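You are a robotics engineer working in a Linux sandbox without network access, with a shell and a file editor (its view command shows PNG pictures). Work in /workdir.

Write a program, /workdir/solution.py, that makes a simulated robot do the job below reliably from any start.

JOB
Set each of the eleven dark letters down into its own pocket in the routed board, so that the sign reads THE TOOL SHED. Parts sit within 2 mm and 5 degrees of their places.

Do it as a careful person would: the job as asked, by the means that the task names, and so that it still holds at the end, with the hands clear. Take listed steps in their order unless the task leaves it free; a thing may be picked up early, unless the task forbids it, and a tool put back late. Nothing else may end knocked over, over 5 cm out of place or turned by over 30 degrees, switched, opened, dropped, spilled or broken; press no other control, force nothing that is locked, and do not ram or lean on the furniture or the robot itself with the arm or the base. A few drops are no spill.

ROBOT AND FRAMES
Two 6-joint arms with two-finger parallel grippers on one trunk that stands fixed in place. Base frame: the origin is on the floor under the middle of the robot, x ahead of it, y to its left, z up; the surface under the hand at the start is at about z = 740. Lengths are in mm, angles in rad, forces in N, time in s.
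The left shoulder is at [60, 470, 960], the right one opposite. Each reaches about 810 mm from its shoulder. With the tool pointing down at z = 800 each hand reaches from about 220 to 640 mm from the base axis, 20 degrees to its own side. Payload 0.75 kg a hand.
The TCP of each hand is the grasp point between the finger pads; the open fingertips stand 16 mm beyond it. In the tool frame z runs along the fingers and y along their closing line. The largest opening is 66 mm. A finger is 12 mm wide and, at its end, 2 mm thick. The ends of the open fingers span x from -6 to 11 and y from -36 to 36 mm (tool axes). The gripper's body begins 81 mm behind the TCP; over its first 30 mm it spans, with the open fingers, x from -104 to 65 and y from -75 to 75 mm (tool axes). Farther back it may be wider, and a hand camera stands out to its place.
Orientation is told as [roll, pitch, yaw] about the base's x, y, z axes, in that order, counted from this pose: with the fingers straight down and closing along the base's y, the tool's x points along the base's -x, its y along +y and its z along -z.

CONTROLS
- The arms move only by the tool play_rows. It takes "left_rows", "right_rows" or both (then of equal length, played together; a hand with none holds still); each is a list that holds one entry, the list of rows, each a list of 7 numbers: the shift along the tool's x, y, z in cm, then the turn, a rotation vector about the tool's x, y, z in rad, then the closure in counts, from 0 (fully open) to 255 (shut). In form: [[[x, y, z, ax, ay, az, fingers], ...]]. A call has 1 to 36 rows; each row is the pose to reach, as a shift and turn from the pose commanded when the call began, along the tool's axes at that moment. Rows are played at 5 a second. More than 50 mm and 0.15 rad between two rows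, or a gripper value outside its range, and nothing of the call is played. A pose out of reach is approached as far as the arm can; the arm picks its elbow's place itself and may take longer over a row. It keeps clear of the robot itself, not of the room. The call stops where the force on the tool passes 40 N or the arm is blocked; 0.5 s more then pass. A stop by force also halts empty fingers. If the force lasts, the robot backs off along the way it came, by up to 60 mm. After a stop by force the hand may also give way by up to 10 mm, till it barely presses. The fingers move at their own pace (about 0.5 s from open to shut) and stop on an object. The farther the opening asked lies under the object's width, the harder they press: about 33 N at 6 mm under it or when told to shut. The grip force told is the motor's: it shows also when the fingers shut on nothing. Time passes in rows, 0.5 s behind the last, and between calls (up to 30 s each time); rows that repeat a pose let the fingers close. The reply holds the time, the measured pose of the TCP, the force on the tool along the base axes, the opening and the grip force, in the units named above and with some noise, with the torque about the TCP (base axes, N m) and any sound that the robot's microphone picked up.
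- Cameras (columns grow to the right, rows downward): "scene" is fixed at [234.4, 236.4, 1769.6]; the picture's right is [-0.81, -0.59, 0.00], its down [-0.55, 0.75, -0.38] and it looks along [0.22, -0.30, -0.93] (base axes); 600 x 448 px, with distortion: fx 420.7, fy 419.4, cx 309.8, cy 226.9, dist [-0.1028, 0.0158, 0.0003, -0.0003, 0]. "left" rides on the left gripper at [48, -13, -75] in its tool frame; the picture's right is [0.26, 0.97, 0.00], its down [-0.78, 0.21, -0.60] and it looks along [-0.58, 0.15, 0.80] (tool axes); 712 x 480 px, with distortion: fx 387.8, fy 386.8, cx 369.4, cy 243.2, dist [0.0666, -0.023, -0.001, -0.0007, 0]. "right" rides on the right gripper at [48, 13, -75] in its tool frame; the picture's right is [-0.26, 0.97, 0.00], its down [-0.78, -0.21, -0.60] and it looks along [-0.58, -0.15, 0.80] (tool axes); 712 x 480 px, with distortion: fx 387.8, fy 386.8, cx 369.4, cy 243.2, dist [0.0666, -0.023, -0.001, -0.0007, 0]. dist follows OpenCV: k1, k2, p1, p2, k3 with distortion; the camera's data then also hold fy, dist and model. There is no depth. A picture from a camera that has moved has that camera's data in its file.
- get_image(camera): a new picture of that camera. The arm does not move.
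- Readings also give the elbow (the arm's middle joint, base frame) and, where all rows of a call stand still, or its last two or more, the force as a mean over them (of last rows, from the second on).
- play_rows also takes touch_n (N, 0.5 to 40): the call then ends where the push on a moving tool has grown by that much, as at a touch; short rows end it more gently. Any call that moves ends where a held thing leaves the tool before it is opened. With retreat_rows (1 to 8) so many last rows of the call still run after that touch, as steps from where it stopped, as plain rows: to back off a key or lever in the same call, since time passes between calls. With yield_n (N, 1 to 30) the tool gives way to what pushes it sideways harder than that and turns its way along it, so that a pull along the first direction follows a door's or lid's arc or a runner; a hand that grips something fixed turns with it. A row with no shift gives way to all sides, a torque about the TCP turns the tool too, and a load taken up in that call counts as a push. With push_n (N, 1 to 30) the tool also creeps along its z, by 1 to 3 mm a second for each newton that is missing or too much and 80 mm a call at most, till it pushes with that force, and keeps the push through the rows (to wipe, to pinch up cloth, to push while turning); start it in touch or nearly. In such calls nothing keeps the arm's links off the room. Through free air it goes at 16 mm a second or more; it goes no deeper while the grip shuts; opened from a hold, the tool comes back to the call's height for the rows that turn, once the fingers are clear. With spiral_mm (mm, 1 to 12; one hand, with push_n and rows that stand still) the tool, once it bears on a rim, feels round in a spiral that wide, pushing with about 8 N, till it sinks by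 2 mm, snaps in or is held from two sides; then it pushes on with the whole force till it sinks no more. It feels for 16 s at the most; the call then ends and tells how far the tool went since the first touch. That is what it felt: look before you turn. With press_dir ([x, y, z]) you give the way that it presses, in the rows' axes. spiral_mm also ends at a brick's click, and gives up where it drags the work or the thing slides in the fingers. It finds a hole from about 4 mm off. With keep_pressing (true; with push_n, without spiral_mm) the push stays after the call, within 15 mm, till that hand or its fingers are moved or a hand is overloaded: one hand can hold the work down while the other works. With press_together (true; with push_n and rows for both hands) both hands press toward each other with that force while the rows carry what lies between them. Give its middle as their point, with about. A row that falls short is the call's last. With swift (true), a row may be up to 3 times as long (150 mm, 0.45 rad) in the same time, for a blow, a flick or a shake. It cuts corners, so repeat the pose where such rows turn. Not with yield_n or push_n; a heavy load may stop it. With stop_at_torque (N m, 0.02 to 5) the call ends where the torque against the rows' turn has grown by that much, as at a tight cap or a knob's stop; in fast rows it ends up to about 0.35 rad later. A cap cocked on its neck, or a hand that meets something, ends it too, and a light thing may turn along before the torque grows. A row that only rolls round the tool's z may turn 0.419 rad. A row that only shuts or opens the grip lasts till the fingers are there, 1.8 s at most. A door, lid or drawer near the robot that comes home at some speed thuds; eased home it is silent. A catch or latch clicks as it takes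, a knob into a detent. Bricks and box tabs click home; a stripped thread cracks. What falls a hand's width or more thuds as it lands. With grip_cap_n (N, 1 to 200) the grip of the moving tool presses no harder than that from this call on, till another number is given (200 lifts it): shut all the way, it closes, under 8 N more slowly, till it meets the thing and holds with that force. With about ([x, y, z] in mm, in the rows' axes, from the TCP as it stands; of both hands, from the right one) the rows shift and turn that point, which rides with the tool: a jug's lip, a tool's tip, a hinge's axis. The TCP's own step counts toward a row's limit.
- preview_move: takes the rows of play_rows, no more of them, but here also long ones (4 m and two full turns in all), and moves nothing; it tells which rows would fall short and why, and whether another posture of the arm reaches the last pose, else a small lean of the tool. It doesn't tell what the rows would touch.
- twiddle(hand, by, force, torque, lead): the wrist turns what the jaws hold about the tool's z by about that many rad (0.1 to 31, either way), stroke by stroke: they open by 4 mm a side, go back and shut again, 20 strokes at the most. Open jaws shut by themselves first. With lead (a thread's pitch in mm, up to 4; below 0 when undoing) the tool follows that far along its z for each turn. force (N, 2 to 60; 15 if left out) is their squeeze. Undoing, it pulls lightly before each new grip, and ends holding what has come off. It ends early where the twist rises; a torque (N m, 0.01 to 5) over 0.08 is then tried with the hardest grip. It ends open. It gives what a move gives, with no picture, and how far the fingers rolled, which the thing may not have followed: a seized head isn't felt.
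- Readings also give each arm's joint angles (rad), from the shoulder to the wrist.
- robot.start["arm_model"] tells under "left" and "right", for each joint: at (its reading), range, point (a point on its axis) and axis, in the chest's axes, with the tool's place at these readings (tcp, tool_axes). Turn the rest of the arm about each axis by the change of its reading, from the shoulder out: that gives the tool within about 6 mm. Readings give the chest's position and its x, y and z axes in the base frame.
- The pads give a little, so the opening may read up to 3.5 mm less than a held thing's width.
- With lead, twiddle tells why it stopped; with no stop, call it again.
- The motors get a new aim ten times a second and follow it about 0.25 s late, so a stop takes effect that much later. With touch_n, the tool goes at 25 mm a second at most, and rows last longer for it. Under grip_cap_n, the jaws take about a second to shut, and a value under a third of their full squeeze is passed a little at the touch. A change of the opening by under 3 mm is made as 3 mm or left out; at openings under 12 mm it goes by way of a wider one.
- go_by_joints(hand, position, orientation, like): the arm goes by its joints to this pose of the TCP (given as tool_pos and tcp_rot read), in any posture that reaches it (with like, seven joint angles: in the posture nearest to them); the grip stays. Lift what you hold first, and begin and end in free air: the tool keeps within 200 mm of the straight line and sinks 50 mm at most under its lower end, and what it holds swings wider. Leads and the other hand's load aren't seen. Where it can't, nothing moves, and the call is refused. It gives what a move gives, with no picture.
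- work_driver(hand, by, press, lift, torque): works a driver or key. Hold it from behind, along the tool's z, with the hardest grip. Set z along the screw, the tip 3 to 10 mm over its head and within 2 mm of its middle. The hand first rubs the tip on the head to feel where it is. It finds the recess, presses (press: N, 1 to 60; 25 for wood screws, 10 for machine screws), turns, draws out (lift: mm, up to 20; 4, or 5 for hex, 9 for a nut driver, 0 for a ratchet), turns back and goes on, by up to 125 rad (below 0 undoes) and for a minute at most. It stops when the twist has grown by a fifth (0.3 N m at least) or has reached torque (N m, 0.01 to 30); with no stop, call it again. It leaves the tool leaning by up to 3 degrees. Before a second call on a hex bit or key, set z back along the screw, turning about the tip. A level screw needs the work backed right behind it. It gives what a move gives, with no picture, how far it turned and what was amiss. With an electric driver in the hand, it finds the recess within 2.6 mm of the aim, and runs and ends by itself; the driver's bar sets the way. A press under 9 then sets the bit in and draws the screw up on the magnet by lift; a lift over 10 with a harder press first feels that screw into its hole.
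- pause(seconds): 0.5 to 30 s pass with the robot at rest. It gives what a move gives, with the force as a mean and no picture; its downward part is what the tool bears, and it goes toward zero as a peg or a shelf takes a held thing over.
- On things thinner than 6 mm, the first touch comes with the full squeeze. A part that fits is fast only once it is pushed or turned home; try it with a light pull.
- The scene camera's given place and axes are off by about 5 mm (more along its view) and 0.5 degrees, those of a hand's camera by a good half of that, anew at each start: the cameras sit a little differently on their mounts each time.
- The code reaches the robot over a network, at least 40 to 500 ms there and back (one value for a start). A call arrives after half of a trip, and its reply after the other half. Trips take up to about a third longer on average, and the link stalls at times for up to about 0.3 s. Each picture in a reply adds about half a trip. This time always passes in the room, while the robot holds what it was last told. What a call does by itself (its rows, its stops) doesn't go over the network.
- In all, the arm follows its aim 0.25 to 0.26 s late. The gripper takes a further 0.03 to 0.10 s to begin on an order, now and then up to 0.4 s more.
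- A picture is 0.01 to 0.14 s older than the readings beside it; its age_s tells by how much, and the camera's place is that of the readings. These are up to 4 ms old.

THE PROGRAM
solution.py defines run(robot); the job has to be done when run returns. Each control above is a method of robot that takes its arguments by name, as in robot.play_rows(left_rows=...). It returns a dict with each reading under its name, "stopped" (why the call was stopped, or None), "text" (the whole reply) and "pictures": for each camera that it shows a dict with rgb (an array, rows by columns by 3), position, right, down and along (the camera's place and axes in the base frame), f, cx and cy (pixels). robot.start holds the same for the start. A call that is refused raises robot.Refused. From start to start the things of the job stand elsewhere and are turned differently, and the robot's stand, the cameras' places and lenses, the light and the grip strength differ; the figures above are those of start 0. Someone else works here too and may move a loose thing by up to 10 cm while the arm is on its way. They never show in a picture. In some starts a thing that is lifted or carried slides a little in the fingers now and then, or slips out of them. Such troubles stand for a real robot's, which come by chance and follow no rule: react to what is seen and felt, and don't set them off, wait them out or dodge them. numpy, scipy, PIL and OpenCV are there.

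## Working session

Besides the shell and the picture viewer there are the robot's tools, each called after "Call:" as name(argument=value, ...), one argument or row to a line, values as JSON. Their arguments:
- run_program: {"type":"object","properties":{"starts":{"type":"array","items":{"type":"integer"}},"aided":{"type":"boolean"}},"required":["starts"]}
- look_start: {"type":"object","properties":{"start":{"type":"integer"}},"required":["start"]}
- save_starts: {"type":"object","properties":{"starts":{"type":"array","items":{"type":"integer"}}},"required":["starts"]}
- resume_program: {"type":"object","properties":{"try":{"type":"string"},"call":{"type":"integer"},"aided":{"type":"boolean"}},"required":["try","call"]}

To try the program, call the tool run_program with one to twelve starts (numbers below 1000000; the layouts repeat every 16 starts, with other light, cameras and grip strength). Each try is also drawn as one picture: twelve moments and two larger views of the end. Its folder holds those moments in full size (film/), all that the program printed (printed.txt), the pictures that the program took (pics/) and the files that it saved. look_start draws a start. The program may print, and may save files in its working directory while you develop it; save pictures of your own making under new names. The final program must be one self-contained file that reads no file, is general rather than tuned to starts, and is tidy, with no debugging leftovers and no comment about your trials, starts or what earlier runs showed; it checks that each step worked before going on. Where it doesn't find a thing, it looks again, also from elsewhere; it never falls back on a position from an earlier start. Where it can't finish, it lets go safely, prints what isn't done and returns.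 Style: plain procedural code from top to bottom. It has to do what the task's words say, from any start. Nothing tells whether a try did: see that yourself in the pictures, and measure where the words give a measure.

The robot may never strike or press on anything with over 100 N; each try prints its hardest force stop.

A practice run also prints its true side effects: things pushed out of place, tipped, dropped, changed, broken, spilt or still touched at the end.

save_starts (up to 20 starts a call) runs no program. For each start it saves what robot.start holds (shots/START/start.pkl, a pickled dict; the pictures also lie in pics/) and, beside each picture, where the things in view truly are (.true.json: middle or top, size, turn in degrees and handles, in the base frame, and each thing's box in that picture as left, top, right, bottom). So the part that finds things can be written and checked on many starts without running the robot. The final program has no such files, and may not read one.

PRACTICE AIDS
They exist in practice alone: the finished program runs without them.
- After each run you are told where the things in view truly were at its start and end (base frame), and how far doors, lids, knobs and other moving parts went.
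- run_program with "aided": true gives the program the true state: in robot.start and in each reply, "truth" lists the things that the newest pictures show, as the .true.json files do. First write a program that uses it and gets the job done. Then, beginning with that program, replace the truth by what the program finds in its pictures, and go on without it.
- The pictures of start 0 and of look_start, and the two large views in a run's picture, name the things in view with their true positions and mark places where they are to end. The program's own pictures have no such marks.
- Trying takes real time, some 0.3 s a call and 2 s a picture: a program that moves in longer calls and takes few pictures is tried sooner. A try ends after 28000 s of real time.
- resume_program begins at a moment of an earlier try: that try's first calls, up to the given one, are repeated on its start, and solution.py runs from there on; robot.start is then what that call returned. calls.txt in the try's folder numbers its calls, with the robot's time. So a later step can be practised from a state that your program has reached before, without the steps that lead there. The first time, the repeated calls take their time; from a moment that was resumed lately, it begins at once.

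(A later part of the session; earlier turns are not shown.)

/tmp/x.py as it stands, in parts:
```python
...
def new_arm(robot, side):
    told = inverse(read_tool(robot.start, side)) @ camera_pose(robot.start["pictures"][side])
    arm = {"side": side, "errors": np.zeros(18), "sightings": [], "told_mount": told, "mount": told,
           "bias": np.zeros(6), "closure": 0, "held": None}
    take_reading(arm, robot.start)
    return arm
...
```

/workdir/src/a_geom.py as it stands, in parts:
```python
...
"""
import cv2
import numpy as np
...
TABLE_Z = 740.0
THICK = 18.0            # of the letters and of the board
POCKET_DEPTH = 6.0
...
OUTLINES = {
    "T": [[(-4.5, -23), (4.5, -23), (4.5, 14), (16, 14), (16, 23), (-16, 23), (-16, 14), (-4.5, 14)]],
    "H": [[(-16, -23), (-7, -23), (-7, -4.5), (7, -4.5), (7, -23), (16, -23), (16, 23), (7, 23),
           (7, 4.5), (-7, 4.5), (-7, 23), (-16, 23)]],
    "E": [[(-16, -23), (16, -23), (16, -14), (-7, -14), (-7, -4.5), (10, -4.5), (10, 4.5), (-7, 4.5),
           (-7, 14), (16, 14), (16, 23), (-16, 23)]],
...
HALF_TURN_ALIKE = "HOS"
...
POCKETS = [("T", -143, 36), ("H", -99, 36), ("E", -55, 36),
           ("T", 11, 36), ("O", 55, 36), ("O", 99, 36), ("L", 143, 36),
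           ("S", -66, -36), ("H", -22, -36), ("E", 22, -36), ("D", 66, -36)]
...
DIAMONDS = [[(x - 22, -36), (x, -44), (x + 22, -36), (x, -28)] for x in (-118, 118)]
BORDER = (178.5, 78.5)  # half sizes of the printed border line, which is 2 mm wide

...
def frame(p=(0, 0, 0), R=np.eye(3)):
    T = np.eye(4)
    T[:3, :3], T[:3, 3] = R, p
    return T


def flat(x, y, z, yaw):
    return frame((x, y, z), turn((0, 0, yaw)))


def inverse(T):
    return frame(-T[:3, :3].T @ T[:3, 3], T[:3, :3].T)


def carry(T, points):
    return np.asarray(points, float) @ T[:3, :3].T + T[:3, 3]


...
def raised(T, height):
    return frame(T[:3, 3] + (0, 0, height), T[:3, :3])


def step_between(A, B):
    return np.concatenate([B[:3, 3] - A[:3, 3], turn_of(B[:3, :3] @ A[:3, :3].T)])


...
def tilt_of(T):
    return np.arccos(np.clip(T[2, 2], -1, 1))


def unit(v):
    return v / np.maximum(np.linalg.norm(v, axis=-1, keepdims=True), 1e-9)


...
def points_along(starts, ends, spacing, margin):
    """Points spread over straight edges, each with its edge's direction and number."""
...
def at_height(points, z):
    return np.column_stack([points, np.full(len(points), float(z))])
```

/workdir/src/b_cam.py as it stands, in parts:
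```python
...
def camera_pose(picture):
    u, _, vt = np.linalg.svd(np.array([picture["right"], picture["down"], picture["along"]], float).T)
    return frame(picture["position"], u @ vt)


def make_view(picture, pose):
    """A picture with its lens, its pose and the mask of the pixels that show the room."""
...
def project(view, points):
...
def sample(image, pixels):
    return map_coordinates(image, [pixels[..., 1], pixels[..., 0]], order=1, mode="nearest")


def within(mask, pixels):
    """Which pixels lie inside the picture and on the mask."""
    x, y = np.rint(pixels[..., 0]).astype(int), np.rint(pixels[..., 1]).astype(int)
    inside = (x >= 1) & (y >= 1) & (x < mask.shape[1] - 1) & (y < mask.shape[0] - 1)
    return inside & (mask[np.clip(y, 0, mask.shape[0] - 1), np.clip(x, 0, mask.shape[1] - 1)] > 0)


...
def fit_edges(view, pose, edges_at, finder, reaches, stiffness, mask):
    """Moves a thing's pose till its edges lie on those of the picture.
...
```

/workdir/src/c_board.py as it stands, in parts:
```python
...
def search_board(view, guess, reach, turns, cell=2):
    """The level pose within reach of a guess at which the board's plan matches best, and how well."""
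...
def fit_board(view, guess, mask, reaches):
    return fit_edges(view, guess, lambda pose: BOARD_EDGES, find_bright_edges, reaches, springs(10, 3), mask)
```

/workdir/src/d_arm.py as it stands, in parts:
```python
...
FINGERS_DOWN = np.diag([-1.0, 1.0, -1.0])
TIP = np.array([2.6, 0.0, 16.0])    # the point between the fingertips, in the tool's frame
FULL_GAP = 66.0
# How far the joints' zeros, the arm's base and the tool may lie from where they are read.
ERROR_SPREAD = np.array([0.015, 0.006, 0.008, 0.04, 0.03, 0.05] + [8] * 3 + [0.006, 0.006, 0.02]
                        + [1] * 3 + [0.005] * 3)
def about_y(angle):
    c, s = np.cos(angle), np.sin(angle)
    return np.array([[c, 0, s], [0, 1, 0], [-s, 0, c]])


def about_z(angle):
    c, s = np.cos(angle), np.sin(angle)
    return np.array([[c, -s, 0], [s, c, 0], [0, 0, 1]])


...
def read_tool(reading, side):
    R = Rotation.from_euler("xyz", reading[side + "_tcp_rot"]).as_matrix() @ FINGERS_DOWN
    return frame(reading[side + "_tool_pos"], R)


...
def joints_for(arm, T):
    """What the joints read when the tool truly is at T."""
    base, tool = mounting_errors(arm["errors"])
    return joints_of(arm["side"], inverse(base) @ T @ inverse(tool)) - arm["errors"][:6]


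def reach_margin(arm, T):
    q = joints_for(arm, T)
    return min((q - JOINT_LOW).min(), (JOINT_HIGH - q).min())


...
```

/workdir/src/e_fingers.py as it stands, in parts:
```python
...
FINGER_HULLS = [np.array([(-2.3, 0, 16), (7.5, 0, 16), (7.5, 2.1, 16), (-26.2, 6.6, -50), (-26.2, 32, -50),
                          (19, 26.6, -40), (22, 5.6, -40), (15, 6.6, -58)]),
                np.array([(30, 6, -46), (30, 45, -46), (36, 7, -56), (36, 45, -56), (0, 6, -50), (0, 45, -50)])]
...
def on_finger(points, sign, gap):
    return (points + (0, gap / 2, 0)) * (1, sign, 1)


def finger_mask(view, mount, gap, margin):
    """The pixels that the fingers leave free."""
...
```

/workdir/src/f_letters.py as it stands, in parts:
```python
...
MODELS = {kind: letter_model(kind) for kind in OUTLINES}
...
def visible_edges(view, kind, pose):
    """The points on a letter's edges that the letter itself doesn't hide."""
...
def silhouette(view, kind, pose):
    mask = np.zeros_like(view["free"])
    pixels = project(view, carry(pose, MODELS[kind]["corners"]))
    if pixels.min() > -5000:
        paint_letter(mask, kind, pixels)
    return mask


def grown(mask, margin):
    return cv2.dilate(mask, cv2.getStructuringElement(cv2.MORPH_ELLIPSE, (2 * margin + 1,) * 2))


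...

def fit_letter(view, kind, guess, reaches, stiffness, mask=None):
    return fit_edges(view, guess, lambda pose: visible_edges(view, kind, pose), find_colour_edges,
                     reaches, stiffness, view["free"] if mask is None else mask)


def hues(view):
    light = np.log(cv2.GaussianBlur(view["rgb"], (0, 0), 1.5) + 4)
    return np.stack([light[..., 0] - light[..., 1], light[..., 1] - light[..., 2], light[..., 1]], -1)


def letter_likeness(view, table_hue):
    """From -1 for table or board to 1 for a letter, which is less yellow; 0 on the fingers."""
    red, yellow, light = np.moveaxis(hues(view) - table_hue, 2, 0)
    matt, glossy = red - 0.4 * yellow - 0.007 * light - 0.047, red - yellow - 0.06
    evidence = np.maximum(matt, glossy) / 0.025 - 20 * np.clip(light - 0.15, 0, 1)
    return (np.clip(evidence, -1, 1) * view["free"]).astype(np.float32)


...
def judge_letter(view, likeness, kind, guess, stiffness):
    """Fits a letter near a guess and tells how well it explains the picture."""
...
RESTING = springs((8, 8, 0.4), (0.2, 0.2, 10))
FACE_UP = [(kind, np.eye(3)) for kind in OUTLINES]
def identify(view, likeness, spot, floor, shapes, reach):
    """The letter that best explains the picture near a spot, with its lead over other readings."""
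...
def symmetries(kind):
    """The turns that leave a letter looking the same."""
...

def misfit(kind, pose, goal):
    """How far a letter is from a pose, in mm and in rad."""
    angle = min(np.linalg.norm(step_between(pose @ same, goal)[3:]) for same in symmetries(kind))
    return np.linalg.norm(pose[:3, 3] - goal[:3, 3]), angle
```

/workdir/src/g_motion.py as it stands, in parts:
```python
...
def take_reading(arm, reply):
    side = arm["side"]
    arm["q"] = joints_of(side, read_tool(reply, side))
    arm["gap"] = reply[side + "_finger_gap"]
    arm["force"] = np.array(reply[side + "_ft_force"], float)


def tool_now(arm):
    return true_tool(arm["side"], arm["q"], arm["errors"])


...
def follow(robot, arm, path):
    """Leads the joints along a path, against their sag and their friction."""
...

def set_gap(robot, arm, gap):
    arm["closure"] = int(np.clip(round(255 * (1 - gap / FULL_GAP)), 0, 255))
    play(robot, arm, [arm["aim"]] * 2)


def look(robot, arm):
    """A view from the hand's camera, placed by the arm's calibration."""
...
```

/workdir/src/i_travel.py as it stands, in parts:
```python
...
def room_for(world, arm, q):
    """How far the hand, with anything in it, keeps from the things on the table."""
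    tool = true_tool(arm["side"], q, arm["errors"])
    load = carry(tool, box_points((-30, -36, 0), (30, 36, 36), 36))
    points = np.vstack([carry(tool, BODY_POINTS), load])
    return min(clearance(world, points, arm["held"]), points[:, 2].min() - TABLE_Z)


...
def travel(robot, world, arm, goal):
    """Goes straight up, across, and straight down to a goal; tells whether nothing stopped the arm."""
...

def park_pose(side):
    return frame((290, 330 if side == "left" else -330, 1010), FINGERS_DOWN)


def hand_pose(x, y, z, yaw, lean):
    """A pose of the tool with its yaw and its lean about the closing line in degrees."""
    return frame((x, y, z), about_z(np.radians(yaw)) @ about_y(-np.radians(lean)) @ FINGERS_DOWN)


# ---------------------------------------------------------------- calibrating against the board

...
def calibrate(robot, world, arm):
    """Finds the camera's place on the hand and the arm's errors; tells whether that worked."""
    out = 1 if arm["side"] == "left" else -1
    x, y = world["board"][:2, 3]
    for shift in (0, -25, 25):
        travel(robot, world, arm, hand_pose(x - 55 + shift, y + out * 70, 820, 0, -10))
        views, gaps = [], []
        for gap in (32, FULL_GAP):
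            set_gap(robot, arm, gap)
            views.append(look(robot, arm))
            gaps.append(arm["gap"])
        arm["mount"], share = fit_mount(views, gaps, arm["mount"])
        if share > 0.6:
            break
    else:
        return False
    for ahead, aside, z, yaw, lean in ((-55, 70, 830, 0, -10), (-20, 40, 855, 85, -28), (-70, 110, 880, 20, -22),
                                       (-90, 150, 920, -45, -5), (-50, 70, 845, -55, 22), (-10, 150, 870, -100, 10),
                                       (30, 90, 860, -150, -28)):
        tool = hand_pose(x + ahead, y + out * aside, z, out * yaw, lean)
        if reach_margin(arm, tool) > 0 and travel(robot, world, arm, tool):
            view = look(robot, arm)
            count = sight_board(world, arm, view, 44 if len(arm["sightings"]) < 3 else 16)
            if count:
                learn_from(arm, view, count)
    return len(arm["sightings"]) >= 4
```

```bash
cd /workdir; python3 - <<'E'
import re
def sub(f,a,b):
    s=open(f).read(); assert a in s,(f,a); open(f,'w').write(s.replace(a,b,1))
sub('src/a_geom.py','BORDER = (178.5','BRACKETS = [[(u * x, v * y) for x, y in ((156, 88), (176, 88), (188, 76), (188, 56), (209, 56), (209, 109), (156, 109))]\n            for u in (-1, 1) for v in (-1, 1)]\nBORDER = (178.5')
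sub('src/d_arm.py','[8] * 3 + [0.006, 0.006, 0.02]','[15] * 3 + [0.006, 0.006, 0.03]')
sub('src/i_travel.py','44 if len(arm["sightings"]) < 3 else 16','70 if len(arm["sightings"]) < 3 else 16')
sub('src/i_travel.py','''    out = 1 if arm["side"] == "left" else -1
    x, y = world["board"][:2, 3]''','''    out, (x, y) = arm["out"], world["board"][:2, 3]''')
sub('src/i_travel.py','''def park_pose(side):
    return frame((290, 330 if side == "left" else -330, 1010), FINGERS_DOWN)


''','')
sub('src/i_travel.py','''# ---------------------------------------------------------------- calibrating''','''def park_pose(arm):
    return hand_pose(290, arm["out"] * 330, 1010, 0, 0)


def park(robot, world, arm):
    if np.linalg.norm(step_between(tool_now(arm), park_pose(arm))[:3]) > 40:
        travel(robot, world, arm, park_pose(arm))


def make_way(robot, world, arms, arm):
    """Parks the other arm."""
    for other in arms:
        if other is not arm:
            park(robot, world, other)


# ---------------------------------------------------------------- calibrating''')
sub('src/g_motion.py','''def tool_now(arm):''','''def new_arm(start, side):
    arm = {"side": side, "out": 1 if side == "left" else -1, "errors": np.zeros(18), "sightings": [],
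           "mount": inverse(read_tool(start, side)) @ camera_pose(start["pictures"][side]),
           "bias": np.zeros(6), "closure": 0, "held": None, "table_hue": None, "viewpoints": []}
    take_reading(arm, start)
    return arm


def tool_now(arm):''')
sub('src/g_motion.py','''def set_gap(robot, arm, gap):
    arm["closure"] = int(np.clip(round(255 * (1 - gap / FULL_GAP)), 0, 255))
''','''def closure_for(gap):
    return int(np.clip(round(255 * (1 - gap / FULL_GAP)), 0, 255))


def set_gap(robot, arm, gap):
    arm["closure"] = closure_for(gap)
''')
E
cat > src/h_plan.py <<'E'
# ---------------------------------------------------------------- planning grips

# Where a letter has two faces opposite each other: the closing line, its middle, and the width there.
GRIPS = {
    "T": [("y", (0, 0), 46), ("x", (0, -5), 9)],
    "H": [("x", (0, 0), 32), ("y", (-11.5, 0), 46), ("y", (11.5, 0), 46)],
    "E": [("y", (-2, 0), 46), ("x", (0, 18.5), 32), ("x", (0, -18.5), 32)],
    "L": [("y", (-11.5, 0), 46), ("x", (-11.5, 5), 9)],
    "S": [("y", (0, 0), 46)],
    "O": [("x", (0, 0), 32), ("y", (0, 0), 46)],
    "D": [("x", (0, 0), 32), ("y", (-5, 0), 46)],
}
GRIP_HEIGHT = 11.0      # of the fingertips over a letter's underside
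LEANS = np.radians(np.arange(-32, 45, 4))   # about the closing line; below zero the camera is on top
CARRY_Z = 808.0         # the fingertips travel at least this high
CARD_SIZE = (420.0, 193.0, 265.0)
BAY = (-590.0, 495.0)   # the hands stay between these y, or high over the things beyond the upper one


def box_points(low, high, spacing):
    """Points all over the faces of a box."""
    axes = [np.linspace(a, b, 2 + int((b - a) / spacing)) for a, b in zip(low, high)]
    grid = np.stack(np.meshgrid(*axes), -1).reshape(-1, 3)
    return grid[((grid == low) | (grid == high)).any(1)]


BODY_POINTS = np.vstack([box_points((-104, -75, -150), (70, 75, -81), 24), box_points((25, -38, -95), (76, 38, -66), 24)])
FINGER_POINTS = points_along(FINGER_HULLS[0][[0, 0, 1, 2]], FINGER_HULLS[0][[3, 4, 6, 5]], 5, -2.5)[0]


def grips_of(kind):
    """The ways to hold a letter: the tool's pose in the letter's frame, with the width and the lean."""
    grips = []
    for line, middle, width in GRIPS[kind]:
        for yaw in np.array([0, np.pi]) + (np.pi / 2 if line == "x" else 0):
            for lean in LEANS:
                R = about_z(yaw) @ about_y(-lean) @ FINGERS_DOWN
                tool = frame(np.array([*middle, GRIP_HEIGHT - THICK / 2]) - R @ TIP, R)
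                grips.append({"tool": tool, "width": width, "name": (kind, middle, yaw),
                              "cost": 2 * (lean + 0.15) ** 2 + np.hypot(*middle) / 20})
    return grips


ALL_GRIPS = {kind: grips_of(kind) for kind in GRIPS}


def distance_outside(outside):
    """From how far points lie outside each face of a solid, how far they are from it."""
    return np.linalg.norm(np.maximum(outside, 0), axis=1) + np.minimum(outside.max(1), 0)


def distance_to_box(points, pose, half):
    return distance_outside(np.abs(carry(inverse(pose), points)) - half)


def distance_to_card(world, points):
    """The card leans back from its front foot, which is the x axis of its frame."""
    x, y, z = carry(inverse(world["card"]), points).T
    slope = np.arctan2(CARD_SIZE[2], 0.68 * CARD_SIZE[1])
    return distance_outside(np.stack([np.abs(x) - CARD_SIZE[0] / 2, z * np.cos(slope) - y * np.sin(slope),
                                      z - CARD_SIZE[2]], 1))


def clearance(world, points, spared):
    """How far points keep from the table, the board, the card and the letters, but for the spared one."""
    under_board = raised(world["board"], -THICK)
    nearest = min(points[:, 2].min() - TABLE_Z, distance_to_card(world, points).min() - 12,
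                  distance_to_box(points, under_board, (190, 90, THICK)).min(),
                  distance_to_box(points, under_board, (206, 106, 8)).min())
    for letter in world["letters"]:
        if letter is not spared and np.linalg.norm(points - letter["pose"][:3, 3], axis=1).min() < nearest + 30:
            nearest = min(nearest, distance_to_box(points, letter["pose"], (16, 23, THICK / 2)).min())
    return nearest


def body_clearance(world, tool, spared):
    body = carry(tool, BODY_POINTS)
    beyond = np.maximum(BAY[1] - body[:, 1], body[:, 2] - TABLE_Z - 45)
    return min(clearance(world, body, spared), beyond.min(), body[:, 1].min() - BAY[0])


def finger_clearance(world, tool, gap, spared):
    return clearance(world, carry(tool, np.vstack([on_finger(FINGER_POINTS, sign, gap) for sign in (-1, 1)])), spared)


def pose_cost(world, arm, tool, gap, spared):
    """How awkward it is to come down to a pose with the fingers so far open; infinite where it can't be done."""
    if arm["out"] * tool[1, 3] < -200:
        return np.inf
    margin = min(reach_margin(arm, tool), reach_margin(arm, raised(tool, 45)))
    if margin < 0.03:
        return np.inf
    body_room = body_clearance(world, tool, spared)
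    if body_room < 8:
        return np.inf
    finger_room = finger_clearance(world, tool, gap, spared)
    return 0.15 / margin + 15 / body_room + 1 / finger_room if finger_room > 0.3 else np.inf


def opening_for(world, letter, pose, grip):
    """The widest opening at which the fingers fit beside a letter."""
    for spare in (20, 13):
        if finger_clearance(world, pose @ grip["tool"], grip["width"] + spare, letter) > 2.5:
            return grip["width"] + spare
    return grip["width"] + 7


def pick_cost(world, arm, letter, pose, grip):
    cost = pose_cost(world, arm, pose @ grip["tool"], grip["width"] + 7, letter)
    if np.isfinite(cost):
        cost += (20 + grip["width"] - opening_for(world, letter, pose, grip)) / 10
    return cost


def grip_cost(world, arm, grip):
    return grip["cost"] + 1.5 * world["failures"].count((arm["side"], grip["name"]))


def seat_of(world, pocket):
    """The pose of a letter that sits in a pocket."""
    _, x, y = POCKETS[pocket]
    return world["board"] @ frame((x, y, THICK / 2 - POCKET_DEPTH))


def seatings(world, arms, letter, pocket):
    """The moves that end with a letter in a pocket, the cheapest first."""
    moves = []
    for same in symmetries(letter["kind"])[:2 if letter["kind"] in HALF_TURN_ALIKE else 1]:
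        seat = seat_of(world, pocket) @ same
        for arm in arms:
            for grip in ALL_GRIPS[letter["kind"]]:
                cost = pose_cost(world, arm, seat @ grip["tool"], grip["width"] + 6, letter) + grip_cost(world, arm, grip)
                if np.isfinite(cost):
                    moves.append({"letter": letter, "arm": arm, "grip": grip, "goal": seat, "pocket": pocket, "cost": cost})
    return sorted(moves, key=lambda move: move["cost"])


def pickings(world, arms, letter):
    """The moves that begin with picking a letter up where it lies, the cheapest first."""
    moves = [{"letter": letter, "arm": arm, "grip": grip, "pocket": None,
              "cost": pick_cost(world, arm, letter, letter["pose"], grip) + grip_cost(world, arm, grip)}
             for arm in arms for grip in ALL_GRIPS[letter["kind"]]]
    return sorted((move for move in moves if np.isfinite(move["cost"])), key=lambda move: move["cost"])


def cheapest(world, moves, pose, limit):
    """The best of some moves whose other end is at a pose on the table; None if none is under the limit."""
    best = None
    for move in moves:
        if move["cost"] + 0.5 > limit:
            break
        cost = move["cost"] + pick_cost(world, move["arm"], move["letter"], pose, move["grip"])
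        if cost < limit:
            best, limit = dict(move, cost=cost), cost
    return best


def free_rests(world, letter):
    """Poses on free places of the table, where a letter can be put down for a new grip."""
    places = [(x, -160) for x in (0, -70, 70, -140, 140)] + [(x, y) for x in (-270, 270) for y in (-130, -30)]
    poses = [world["board"] @ flat(x, y, -THICK / 2, yaw) for x, y in places for yaw in np.radians(np.arange(0, 360, 30))]
    others = [other["pose"][:2, 3] for other in world["letters"] if other is not letter]
    return [pose for pose in poses if all(np.linalg.norm(pose[:2, 3] - other) > 75 for other in others)]


def next_move(world, arms, letters, pocket):
    """The move that takes one of some letters into a pocket, or to a place from which it can go there."""
    best, limit = None, 40.0
    endings = [seatings(world, arms, letter, pocket) for letter in letters]
    for letter, ending in zip(letters, endings):
        move = cheapest(world, ending, letter["pose"], limit)
        if move:
            best, limit = move, move["cost"]
    for letter, ending in zip(letters, endings):
        if ending and limit > ending[0]["cost"] + 5:
            beginning = pickings(world, arms, letter)
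            for rest in free_rests(world, letter) if beginning else []:
                second = cheapest(world, ending, rest, limit - 1 - beginning[0]["cost"])
                first = second and cheapest(world, beginning, rest, limit - 1 - second["cost"])
                if first:
                    best, limit = dict(first, goal=rest), first["cost"] + second["cost"] + 1
    return best


E
python3 - <<'E'
def sub(f,a,b):
    s=open(f).read(); assert a in s,(f,a); open(f,'w').write(s.replace(a,b,1))
sub('/workdir/src/i_travel.py','''    points = np.vstack([carry(tool, BODY_POINTS), load])
    return min(clearance(world, points, arm["held"]), points[:, 2].min() - TABLE_Z)''','''    return min(body_clearance(world, tool, arm["held"]), clearance(world, load, arm["held"]))''')
sub('/workdir/src/f_letters.py','''def fit_letter(view, kind, guess, reaches, stiffness, mask=None):
    return fit_edges(view, guess, lambda pose: visible_edges(view, kind, pose), find_colour_edges,
                     reaches, stiffness, view["free"] if mask is None else mask)''','''def fit_letter(view, kind, guess, reaches, stiffness, mask, lowest=-THICK):
    """Fits a letter by its edges, down to a height in its own frame."""
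    def edges_at(pose):
        points, ways = visible_edges(view, kind, pose)
        return points[points[:, 2] > lowest], ways[points[:, 2] > lowest]
    return fit_edges(view, guess, edges_at, find_colour_edges, reaches, stiffness, mask)''')
sub('/workdir/src/f_letters.py','''def misfit(kind, pose, goal):
    """How far a letter is from a pose, in mm and in rad."""
    angle = min(np.linalg.norm(step_between(pose @ same, goal)[3:]) for same in symmetries(kind))
    return np.linalg.norm(pose[:3, 3] - goal[:3, 3]), angle''','''def nearest_alike(kind, pose, goal):
    """Of the poses in which a letter looks the same, the one nearest to a goal."""
    return min((pose @ same for same in symmetries(kind)), key=lambda alike: np.linalg.norm(step_between(alike, goal)[3:]))


def misfit(kind, pose, goal):
    """How far a letter is from a pose, in mm and in rad."""
    step = step_between(nearest_alike(kind, pose, goal), goal)
    return np.linalg.norm(step[:3]), np.linalg.norm(step[3:])''')
E
cat > src/j_find.py <<'E'
# ---------------------------------------------------------------- finding the board and the card

def locate_board(view, cell):
    everywhere = np.radians(np.arange(0, 360, 3))
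    board = search_board(view, flat(480, 0, TABLE_Z + THICK, 0), 260, everywhere, cell)[0]
    return search_board(view, board, 10, np.radians(np.arange(-3, 3.1, 0.5)))


def locate_card(board, view):
    """The card's foot is a long step from table to white behind the board. Returns its frame and a score."""
    u, v = np.meshgrid(np.arange(-450, 451, 3.0), np.arange(96, 340, 3.0))
    best, card = -1.0, None
    for angle in np.radians(np.arange(-20, 21)):
        pose = raised(board, -THICK) @ flat(0, 0, 0, angle)
        pixels = project(view, carry(pose, np.stack([u, v, 0 * u], -1)))
        blue, seen = np.log(sample(view["rgb"][..., 2], pixels) + 5), within(view["free"], pixels)
        step = np.clip(blue[4:] - blue[:-4], 0, 0.7) / 0.7 * seen[4:] * seen[:-4]
        _, score, _, (i, j) = cv2.minMaxLoc(cv2.blur(step, (int(CARD_SIZE[0] / 3) | 1, 3), borderType=cv2.BORDER_CONSTANT))
        if score > best:
            best, card = score, pose @ frame((u[0, i], v[j + 2, 0], 0))
    return card, best


def find_board_and_card(robot, world, arms):
    """Looks from the scene camera, with the arms now here and now there, and at need from the hands."""
    views, board_score, card_score = [], 0.42, 0.5
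    for x, y, by_hand in ((290, 330, False), (190, 210, False), (250, 470, False), (420, 220, True), (360, 170, True)):
        for arm in arms:
            follow(robot, arm, [joints_for(arm, hand_pose(x, arm["out"] * y, 1010, 0, 0))] * 2)
        if by_hand:
            views += [look(robot, arm) for arm in arms]
        else:
            picture = robot.get_image(camera="scene")["pictures"]["scene"]
            views.append(make_view(picture, camera_pose(picture)))
        for view in views[-2:] if by_hand else views[-1:]:
            board, score = locate_board(view, 4)
            if by_hand and fit_board(view, board, view["free"], (8, 6, 4, 3, 2, 2))[1] < 0.6:
                continue
            if score > board_score:
                world["board"], board_score = board, score
            if score > 0.42:
                card, score = locate_card(board, view)
                if score > card_score:
                    world["card_by_board"], card_score = inverse(board) @ card, score
        if board_score > (0.65 if len(views) < 3 else 0.42) and card_score > 0.9:
            break
    if "board" in world and "card_by_board" in world:
        world["card"] = world["board"] @ world.pop("card_by_board")
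    return "card" in world


# ---------------------------------------------------------------- finding the letters

SPOTS = at_height(np.stack(np.meshgrid(np.arange(240, 861, 25), np.arange(-540, 511, 25)), -1).reshape(-1, 2), TABLE_Z + 9)


def over_board(world, points, margin):
    return (np.abs(carry(inverse(world["board"]), points)[..., :2]) < np.array([190, 90]) + margin).all(-1)


def paint_on_board(world, view, mask, loops, z):
    pixels = [project(view, carry(world["board"], at_height(np.array(loop), z))) for loop in loops]
    if min(part.min() for part in pixels) > -5000:
        cv2.fillPoly(mask, [np.rint(np.clip(part, -5000, 5000)).astype(np.int32) for part in pixels], 1)


def silhouettes(view, letters):
    mask = np.zeros_like(view["free"])
    for letter in letters:
        mask |= silhouette(view, letter["kind"], letter["pose"])
    return mask


def but(letters, letter):
    return [other for other in letters if other is not letter]


def loose_letters(world, kinds):
    return [letter for letter in world["letters"] if letter["kind"] in kinds and letter["pocket"] is None]


def letter_map(world, arm, view):
    """How letter-like each pixel is; 0 where the fingers or the board's dark fittings are."""
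    ground = at_height(SPOTS[:, :2], TABLE_Z)
    ground = ground[~over_board(world, ground, 30) & (distance_to_card(world, ground) > 20)]
    pixels = project(view, np.vstack([ground + (x, y, 0) for x in (-8, 0, 8) for y in (-8, 0, 8)]))
    x, y = np.rint(pixels[within(view["free"], pixels)]).astype(int).T
    if len(x) > 150 or (arm["table_hue"] is None and len(x)):
        arm["table_hue"] = np.median(hues(view)[y, x], 0)
    fittings = np.zeros_like(view["free"])
    for loop, z in [(loop, 0) for loop in DIAMONDS] + [(loop, z) for loop in BRACKETS for z in (-THICK, -10)]:
        paint_on_board(world, view, fittings, [loop], z)
    if arm["table_hue"] is None:
        return np.zeros(fittings.shape, np.float32)
    return letter_likeness(view, arm["table_hue"]) * (1 - fittings)


def dark_spots(world, view, likeness):
    """The middles of letter-sized patches that look like a letter, the clearest first."""
    x, y = np.meshgrid(np.arange(200, 900, 3.0), np.arange(-570, 550, 3.0))
    points = np.stack([x, y, np.full(x.shape, TABLE_Z + THICK / 2)], -1)
    points[over_board(world, points, 0), 2] += THICK
    pixels = project(view, points)
    near = np.linalg.norm(points - view["pose"][:3, 3], axis=-1) < 480
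    clear = distance_to_card(world, points.reshape(-1, 3)).reshape(x.shape) > 3
    plan = np.clip(sample(likeness, pixels), 0, 1) * (within(view["free"], pixels) & near & clear)
    too_large = cv2.morphologyEx((plan > 0.3).astype(np.uint8), cv2.MORPH_OPEN, np.ones((23, 23), np.uint8))
    patches = cv2.GaussianBlur(plan * (1 - grown(too_large, 4)), (0, 0), 4)
    peaks = (patches >= cv2.dilate(patches, np.ones((15, 15), np.uint8))) & (patches > 0.2)
    return points[peaks][np.argsort(-patches[peaks])][:12]


def recheck(world, view, likeness, letter):
    """Brings what is known of a letter up to date with a view; forgets a letter that has gone."""
    pose = letter["pose"]
    if within(view["free"], project(view, carry(pose, MODELS[letter["kind"]]["points"]))).mean() < 0.75:
        return
    likeness = likeness * (1 - grown(silhouettes(view, but(world["letters"], letter)), 1))
    fit = judge_letter(view, likeness, letter["kind"], pose, RESTING)
    if fit["seen"] < 0.7 or fit["scale"] < 0.9:
        return
    if fit["fill"] < 0 or (fit["score"] < 0.6 and fit["scale"] > 0.8 * letter["scale"]):
        world["letters"] = but(world["letters"], letter)
    elif fit["scale"] > 0.8 * letter["scale"]:
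        if fit["scale"] > 1.25 * letter["scale"] and tilt_of(pose) < 0.05:
            other = identify(view, likeness, pose[:3, 3], pose[2, 3] - THICK / 2, FACE_UP, 10)
            if other and other["score"] > fit["score"] + 0.03:
                fit = other
        letter.update(kind=fit["kind"], pose=fit["pose"], scale=max(fit["scale"], letter["scale"]))


def observe(world, arm, view):
    """Updates the known letters from a view. Returns the dark spots that it couldn't explain."""
    likeness, puzzles = letter_map(world, arm, view), []
    for letter in loose_letters(world, OUTLINES):
        recheck(world, view, likeness, letter)
    likeness = likeness * (1 - grown(silhouettes(view, world["letters"]), 3))
    for spot in dark_spots(world, view, likeness):
        if any(np.linalg.norm(letter["pose"][:2, 3] - spot[:2]) < 22 for letter in world["letters"]):
            continue
        fit = identify(view, likeness, spot, spot[2] - THICK / 2, FACE_UP, 18)
        if fit and fit["score"] > 0.75 and fit["seen"] > 0.75 and fit["scale"] > 0.95:
            world["letters"].append({"kind": fit["kind"], "pose": fit["pose"], "scale": fit["scale"], "pocket": None})
            likeness = likeness * (1 - grown(silhouette(view, fit["kind"], fit["pose"]), 2))
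        else:
            puzzles.append(spot)
    return puzzles


def plan_viewpoints(robot, world, arm):
    """Lists poses from which the arm can look over the table, each with how well it shows each spot."""
    view = look(robot, arm)
    free = finger_mask(view, arm["mount"], FULL_GAP, 12)
    around = SPOTS[:, None] + np.array([(24, 0, 0), (-24, 0, 0), (0, 24, 0), (0, -24, 0), (0, 0, 9)])
    for x, y, z, yaw, lean in itertools.product(range(300, 661, 60), range(-60, 421, 60), (880, 945),
                                                (30, 0, -40, -80), (-28, -12, 10)):
        tool = hand_pose(x, arm["out"] * y, z, arm["out"] * yaw, lean)
        if reach_margin(arm, tool) > 0.12 and room_for(world, arm, joints_for(arm, tool)) > 35:
            view["pose"] = tool @ arm["mount"]
            rays = SPOTS - view["pose"][:3, 3]
            scale = view["focal"][0] / np.maximum(rays @ view["pose"][:3, 2], 20)
            quality = np.clip((scale - 0.9) / 0.7, 0, 1) * np.clip((-unit(rays)[:, 2] - 0.5) / 0.25, 0, 1)
            arm["viewpoints"].append((tool, quality * within(free, project(view, around)).all(1)))


def nearness(point, spread):
    return np.exp(-0.5 * (np.linalg.norm(SPOTS[:, :2] - point[:2], axis=1) / spread) ** 2)


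def count_of(world, kind):
    return sum(letter["kind"] == kind for letter in world["letters"])


def missing_kinds(world):
    return [kind for kind in OUTLINES if count_of(world, kind) < sum(pocket[0] == kind for pocket in POCKETS)]


def search(robot, world, arms, kinds, interest, looks):
    """Looks over the table, first where the interest is greatest, till no letter of some kinds is missing."""
    interest = interest * (distance_to_card(world, SPOTS) > 15)
    options = [(arm, tool, quality) for arm in arms for tool, quality in arm["viewpoints"]]
    puzzled = np.zeros(len(SPOTS))
    for _ in range(looks):
        if not set(kinds) & set(missing_kinds(world)):
            return
        here = {arm["side"]: tool_now(arm)[:3, 3] for arm in arms}
        gains = [quality @ interest / (900 + np.linalg.norm(tool[:3, 3] - here[arm["side"]])) for arm, tool, quality in options]
        arm, tool, quality = options.pop(int(np.argmax(gains)))
        make_way(robot, world, arms, arm)
        arm["closure"] = 0
        travel(robot, world, arm, tool)
        interest = interest * (1 - 0.9 * quality)
        for spot in observe(world, arm, look(robot, arm)):
            interest = interest + 8 * nearness(spot, 18) * 0.3 ** puzzled
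            puzzled = puzzled + nearness(spot, 30)


E
sed -i 's/^import cv2/import itertools\n\nimport cv2/' src/a_geom.py; head -12 src/a_geom.py
```

```text
"""Sets eleven letters into the pockets of a routed board, so that it reads THE TOOL SHED.

Poses are 4 x 4 matrices in the base frame; lengths are in mm.
"""
import itertools

import cv2
import numpy as np
from scipy.ndimage import map_coordinates
from scipy.spatial.transform import Rotation

# ---------------------------------------------------------------- the things of the job
```

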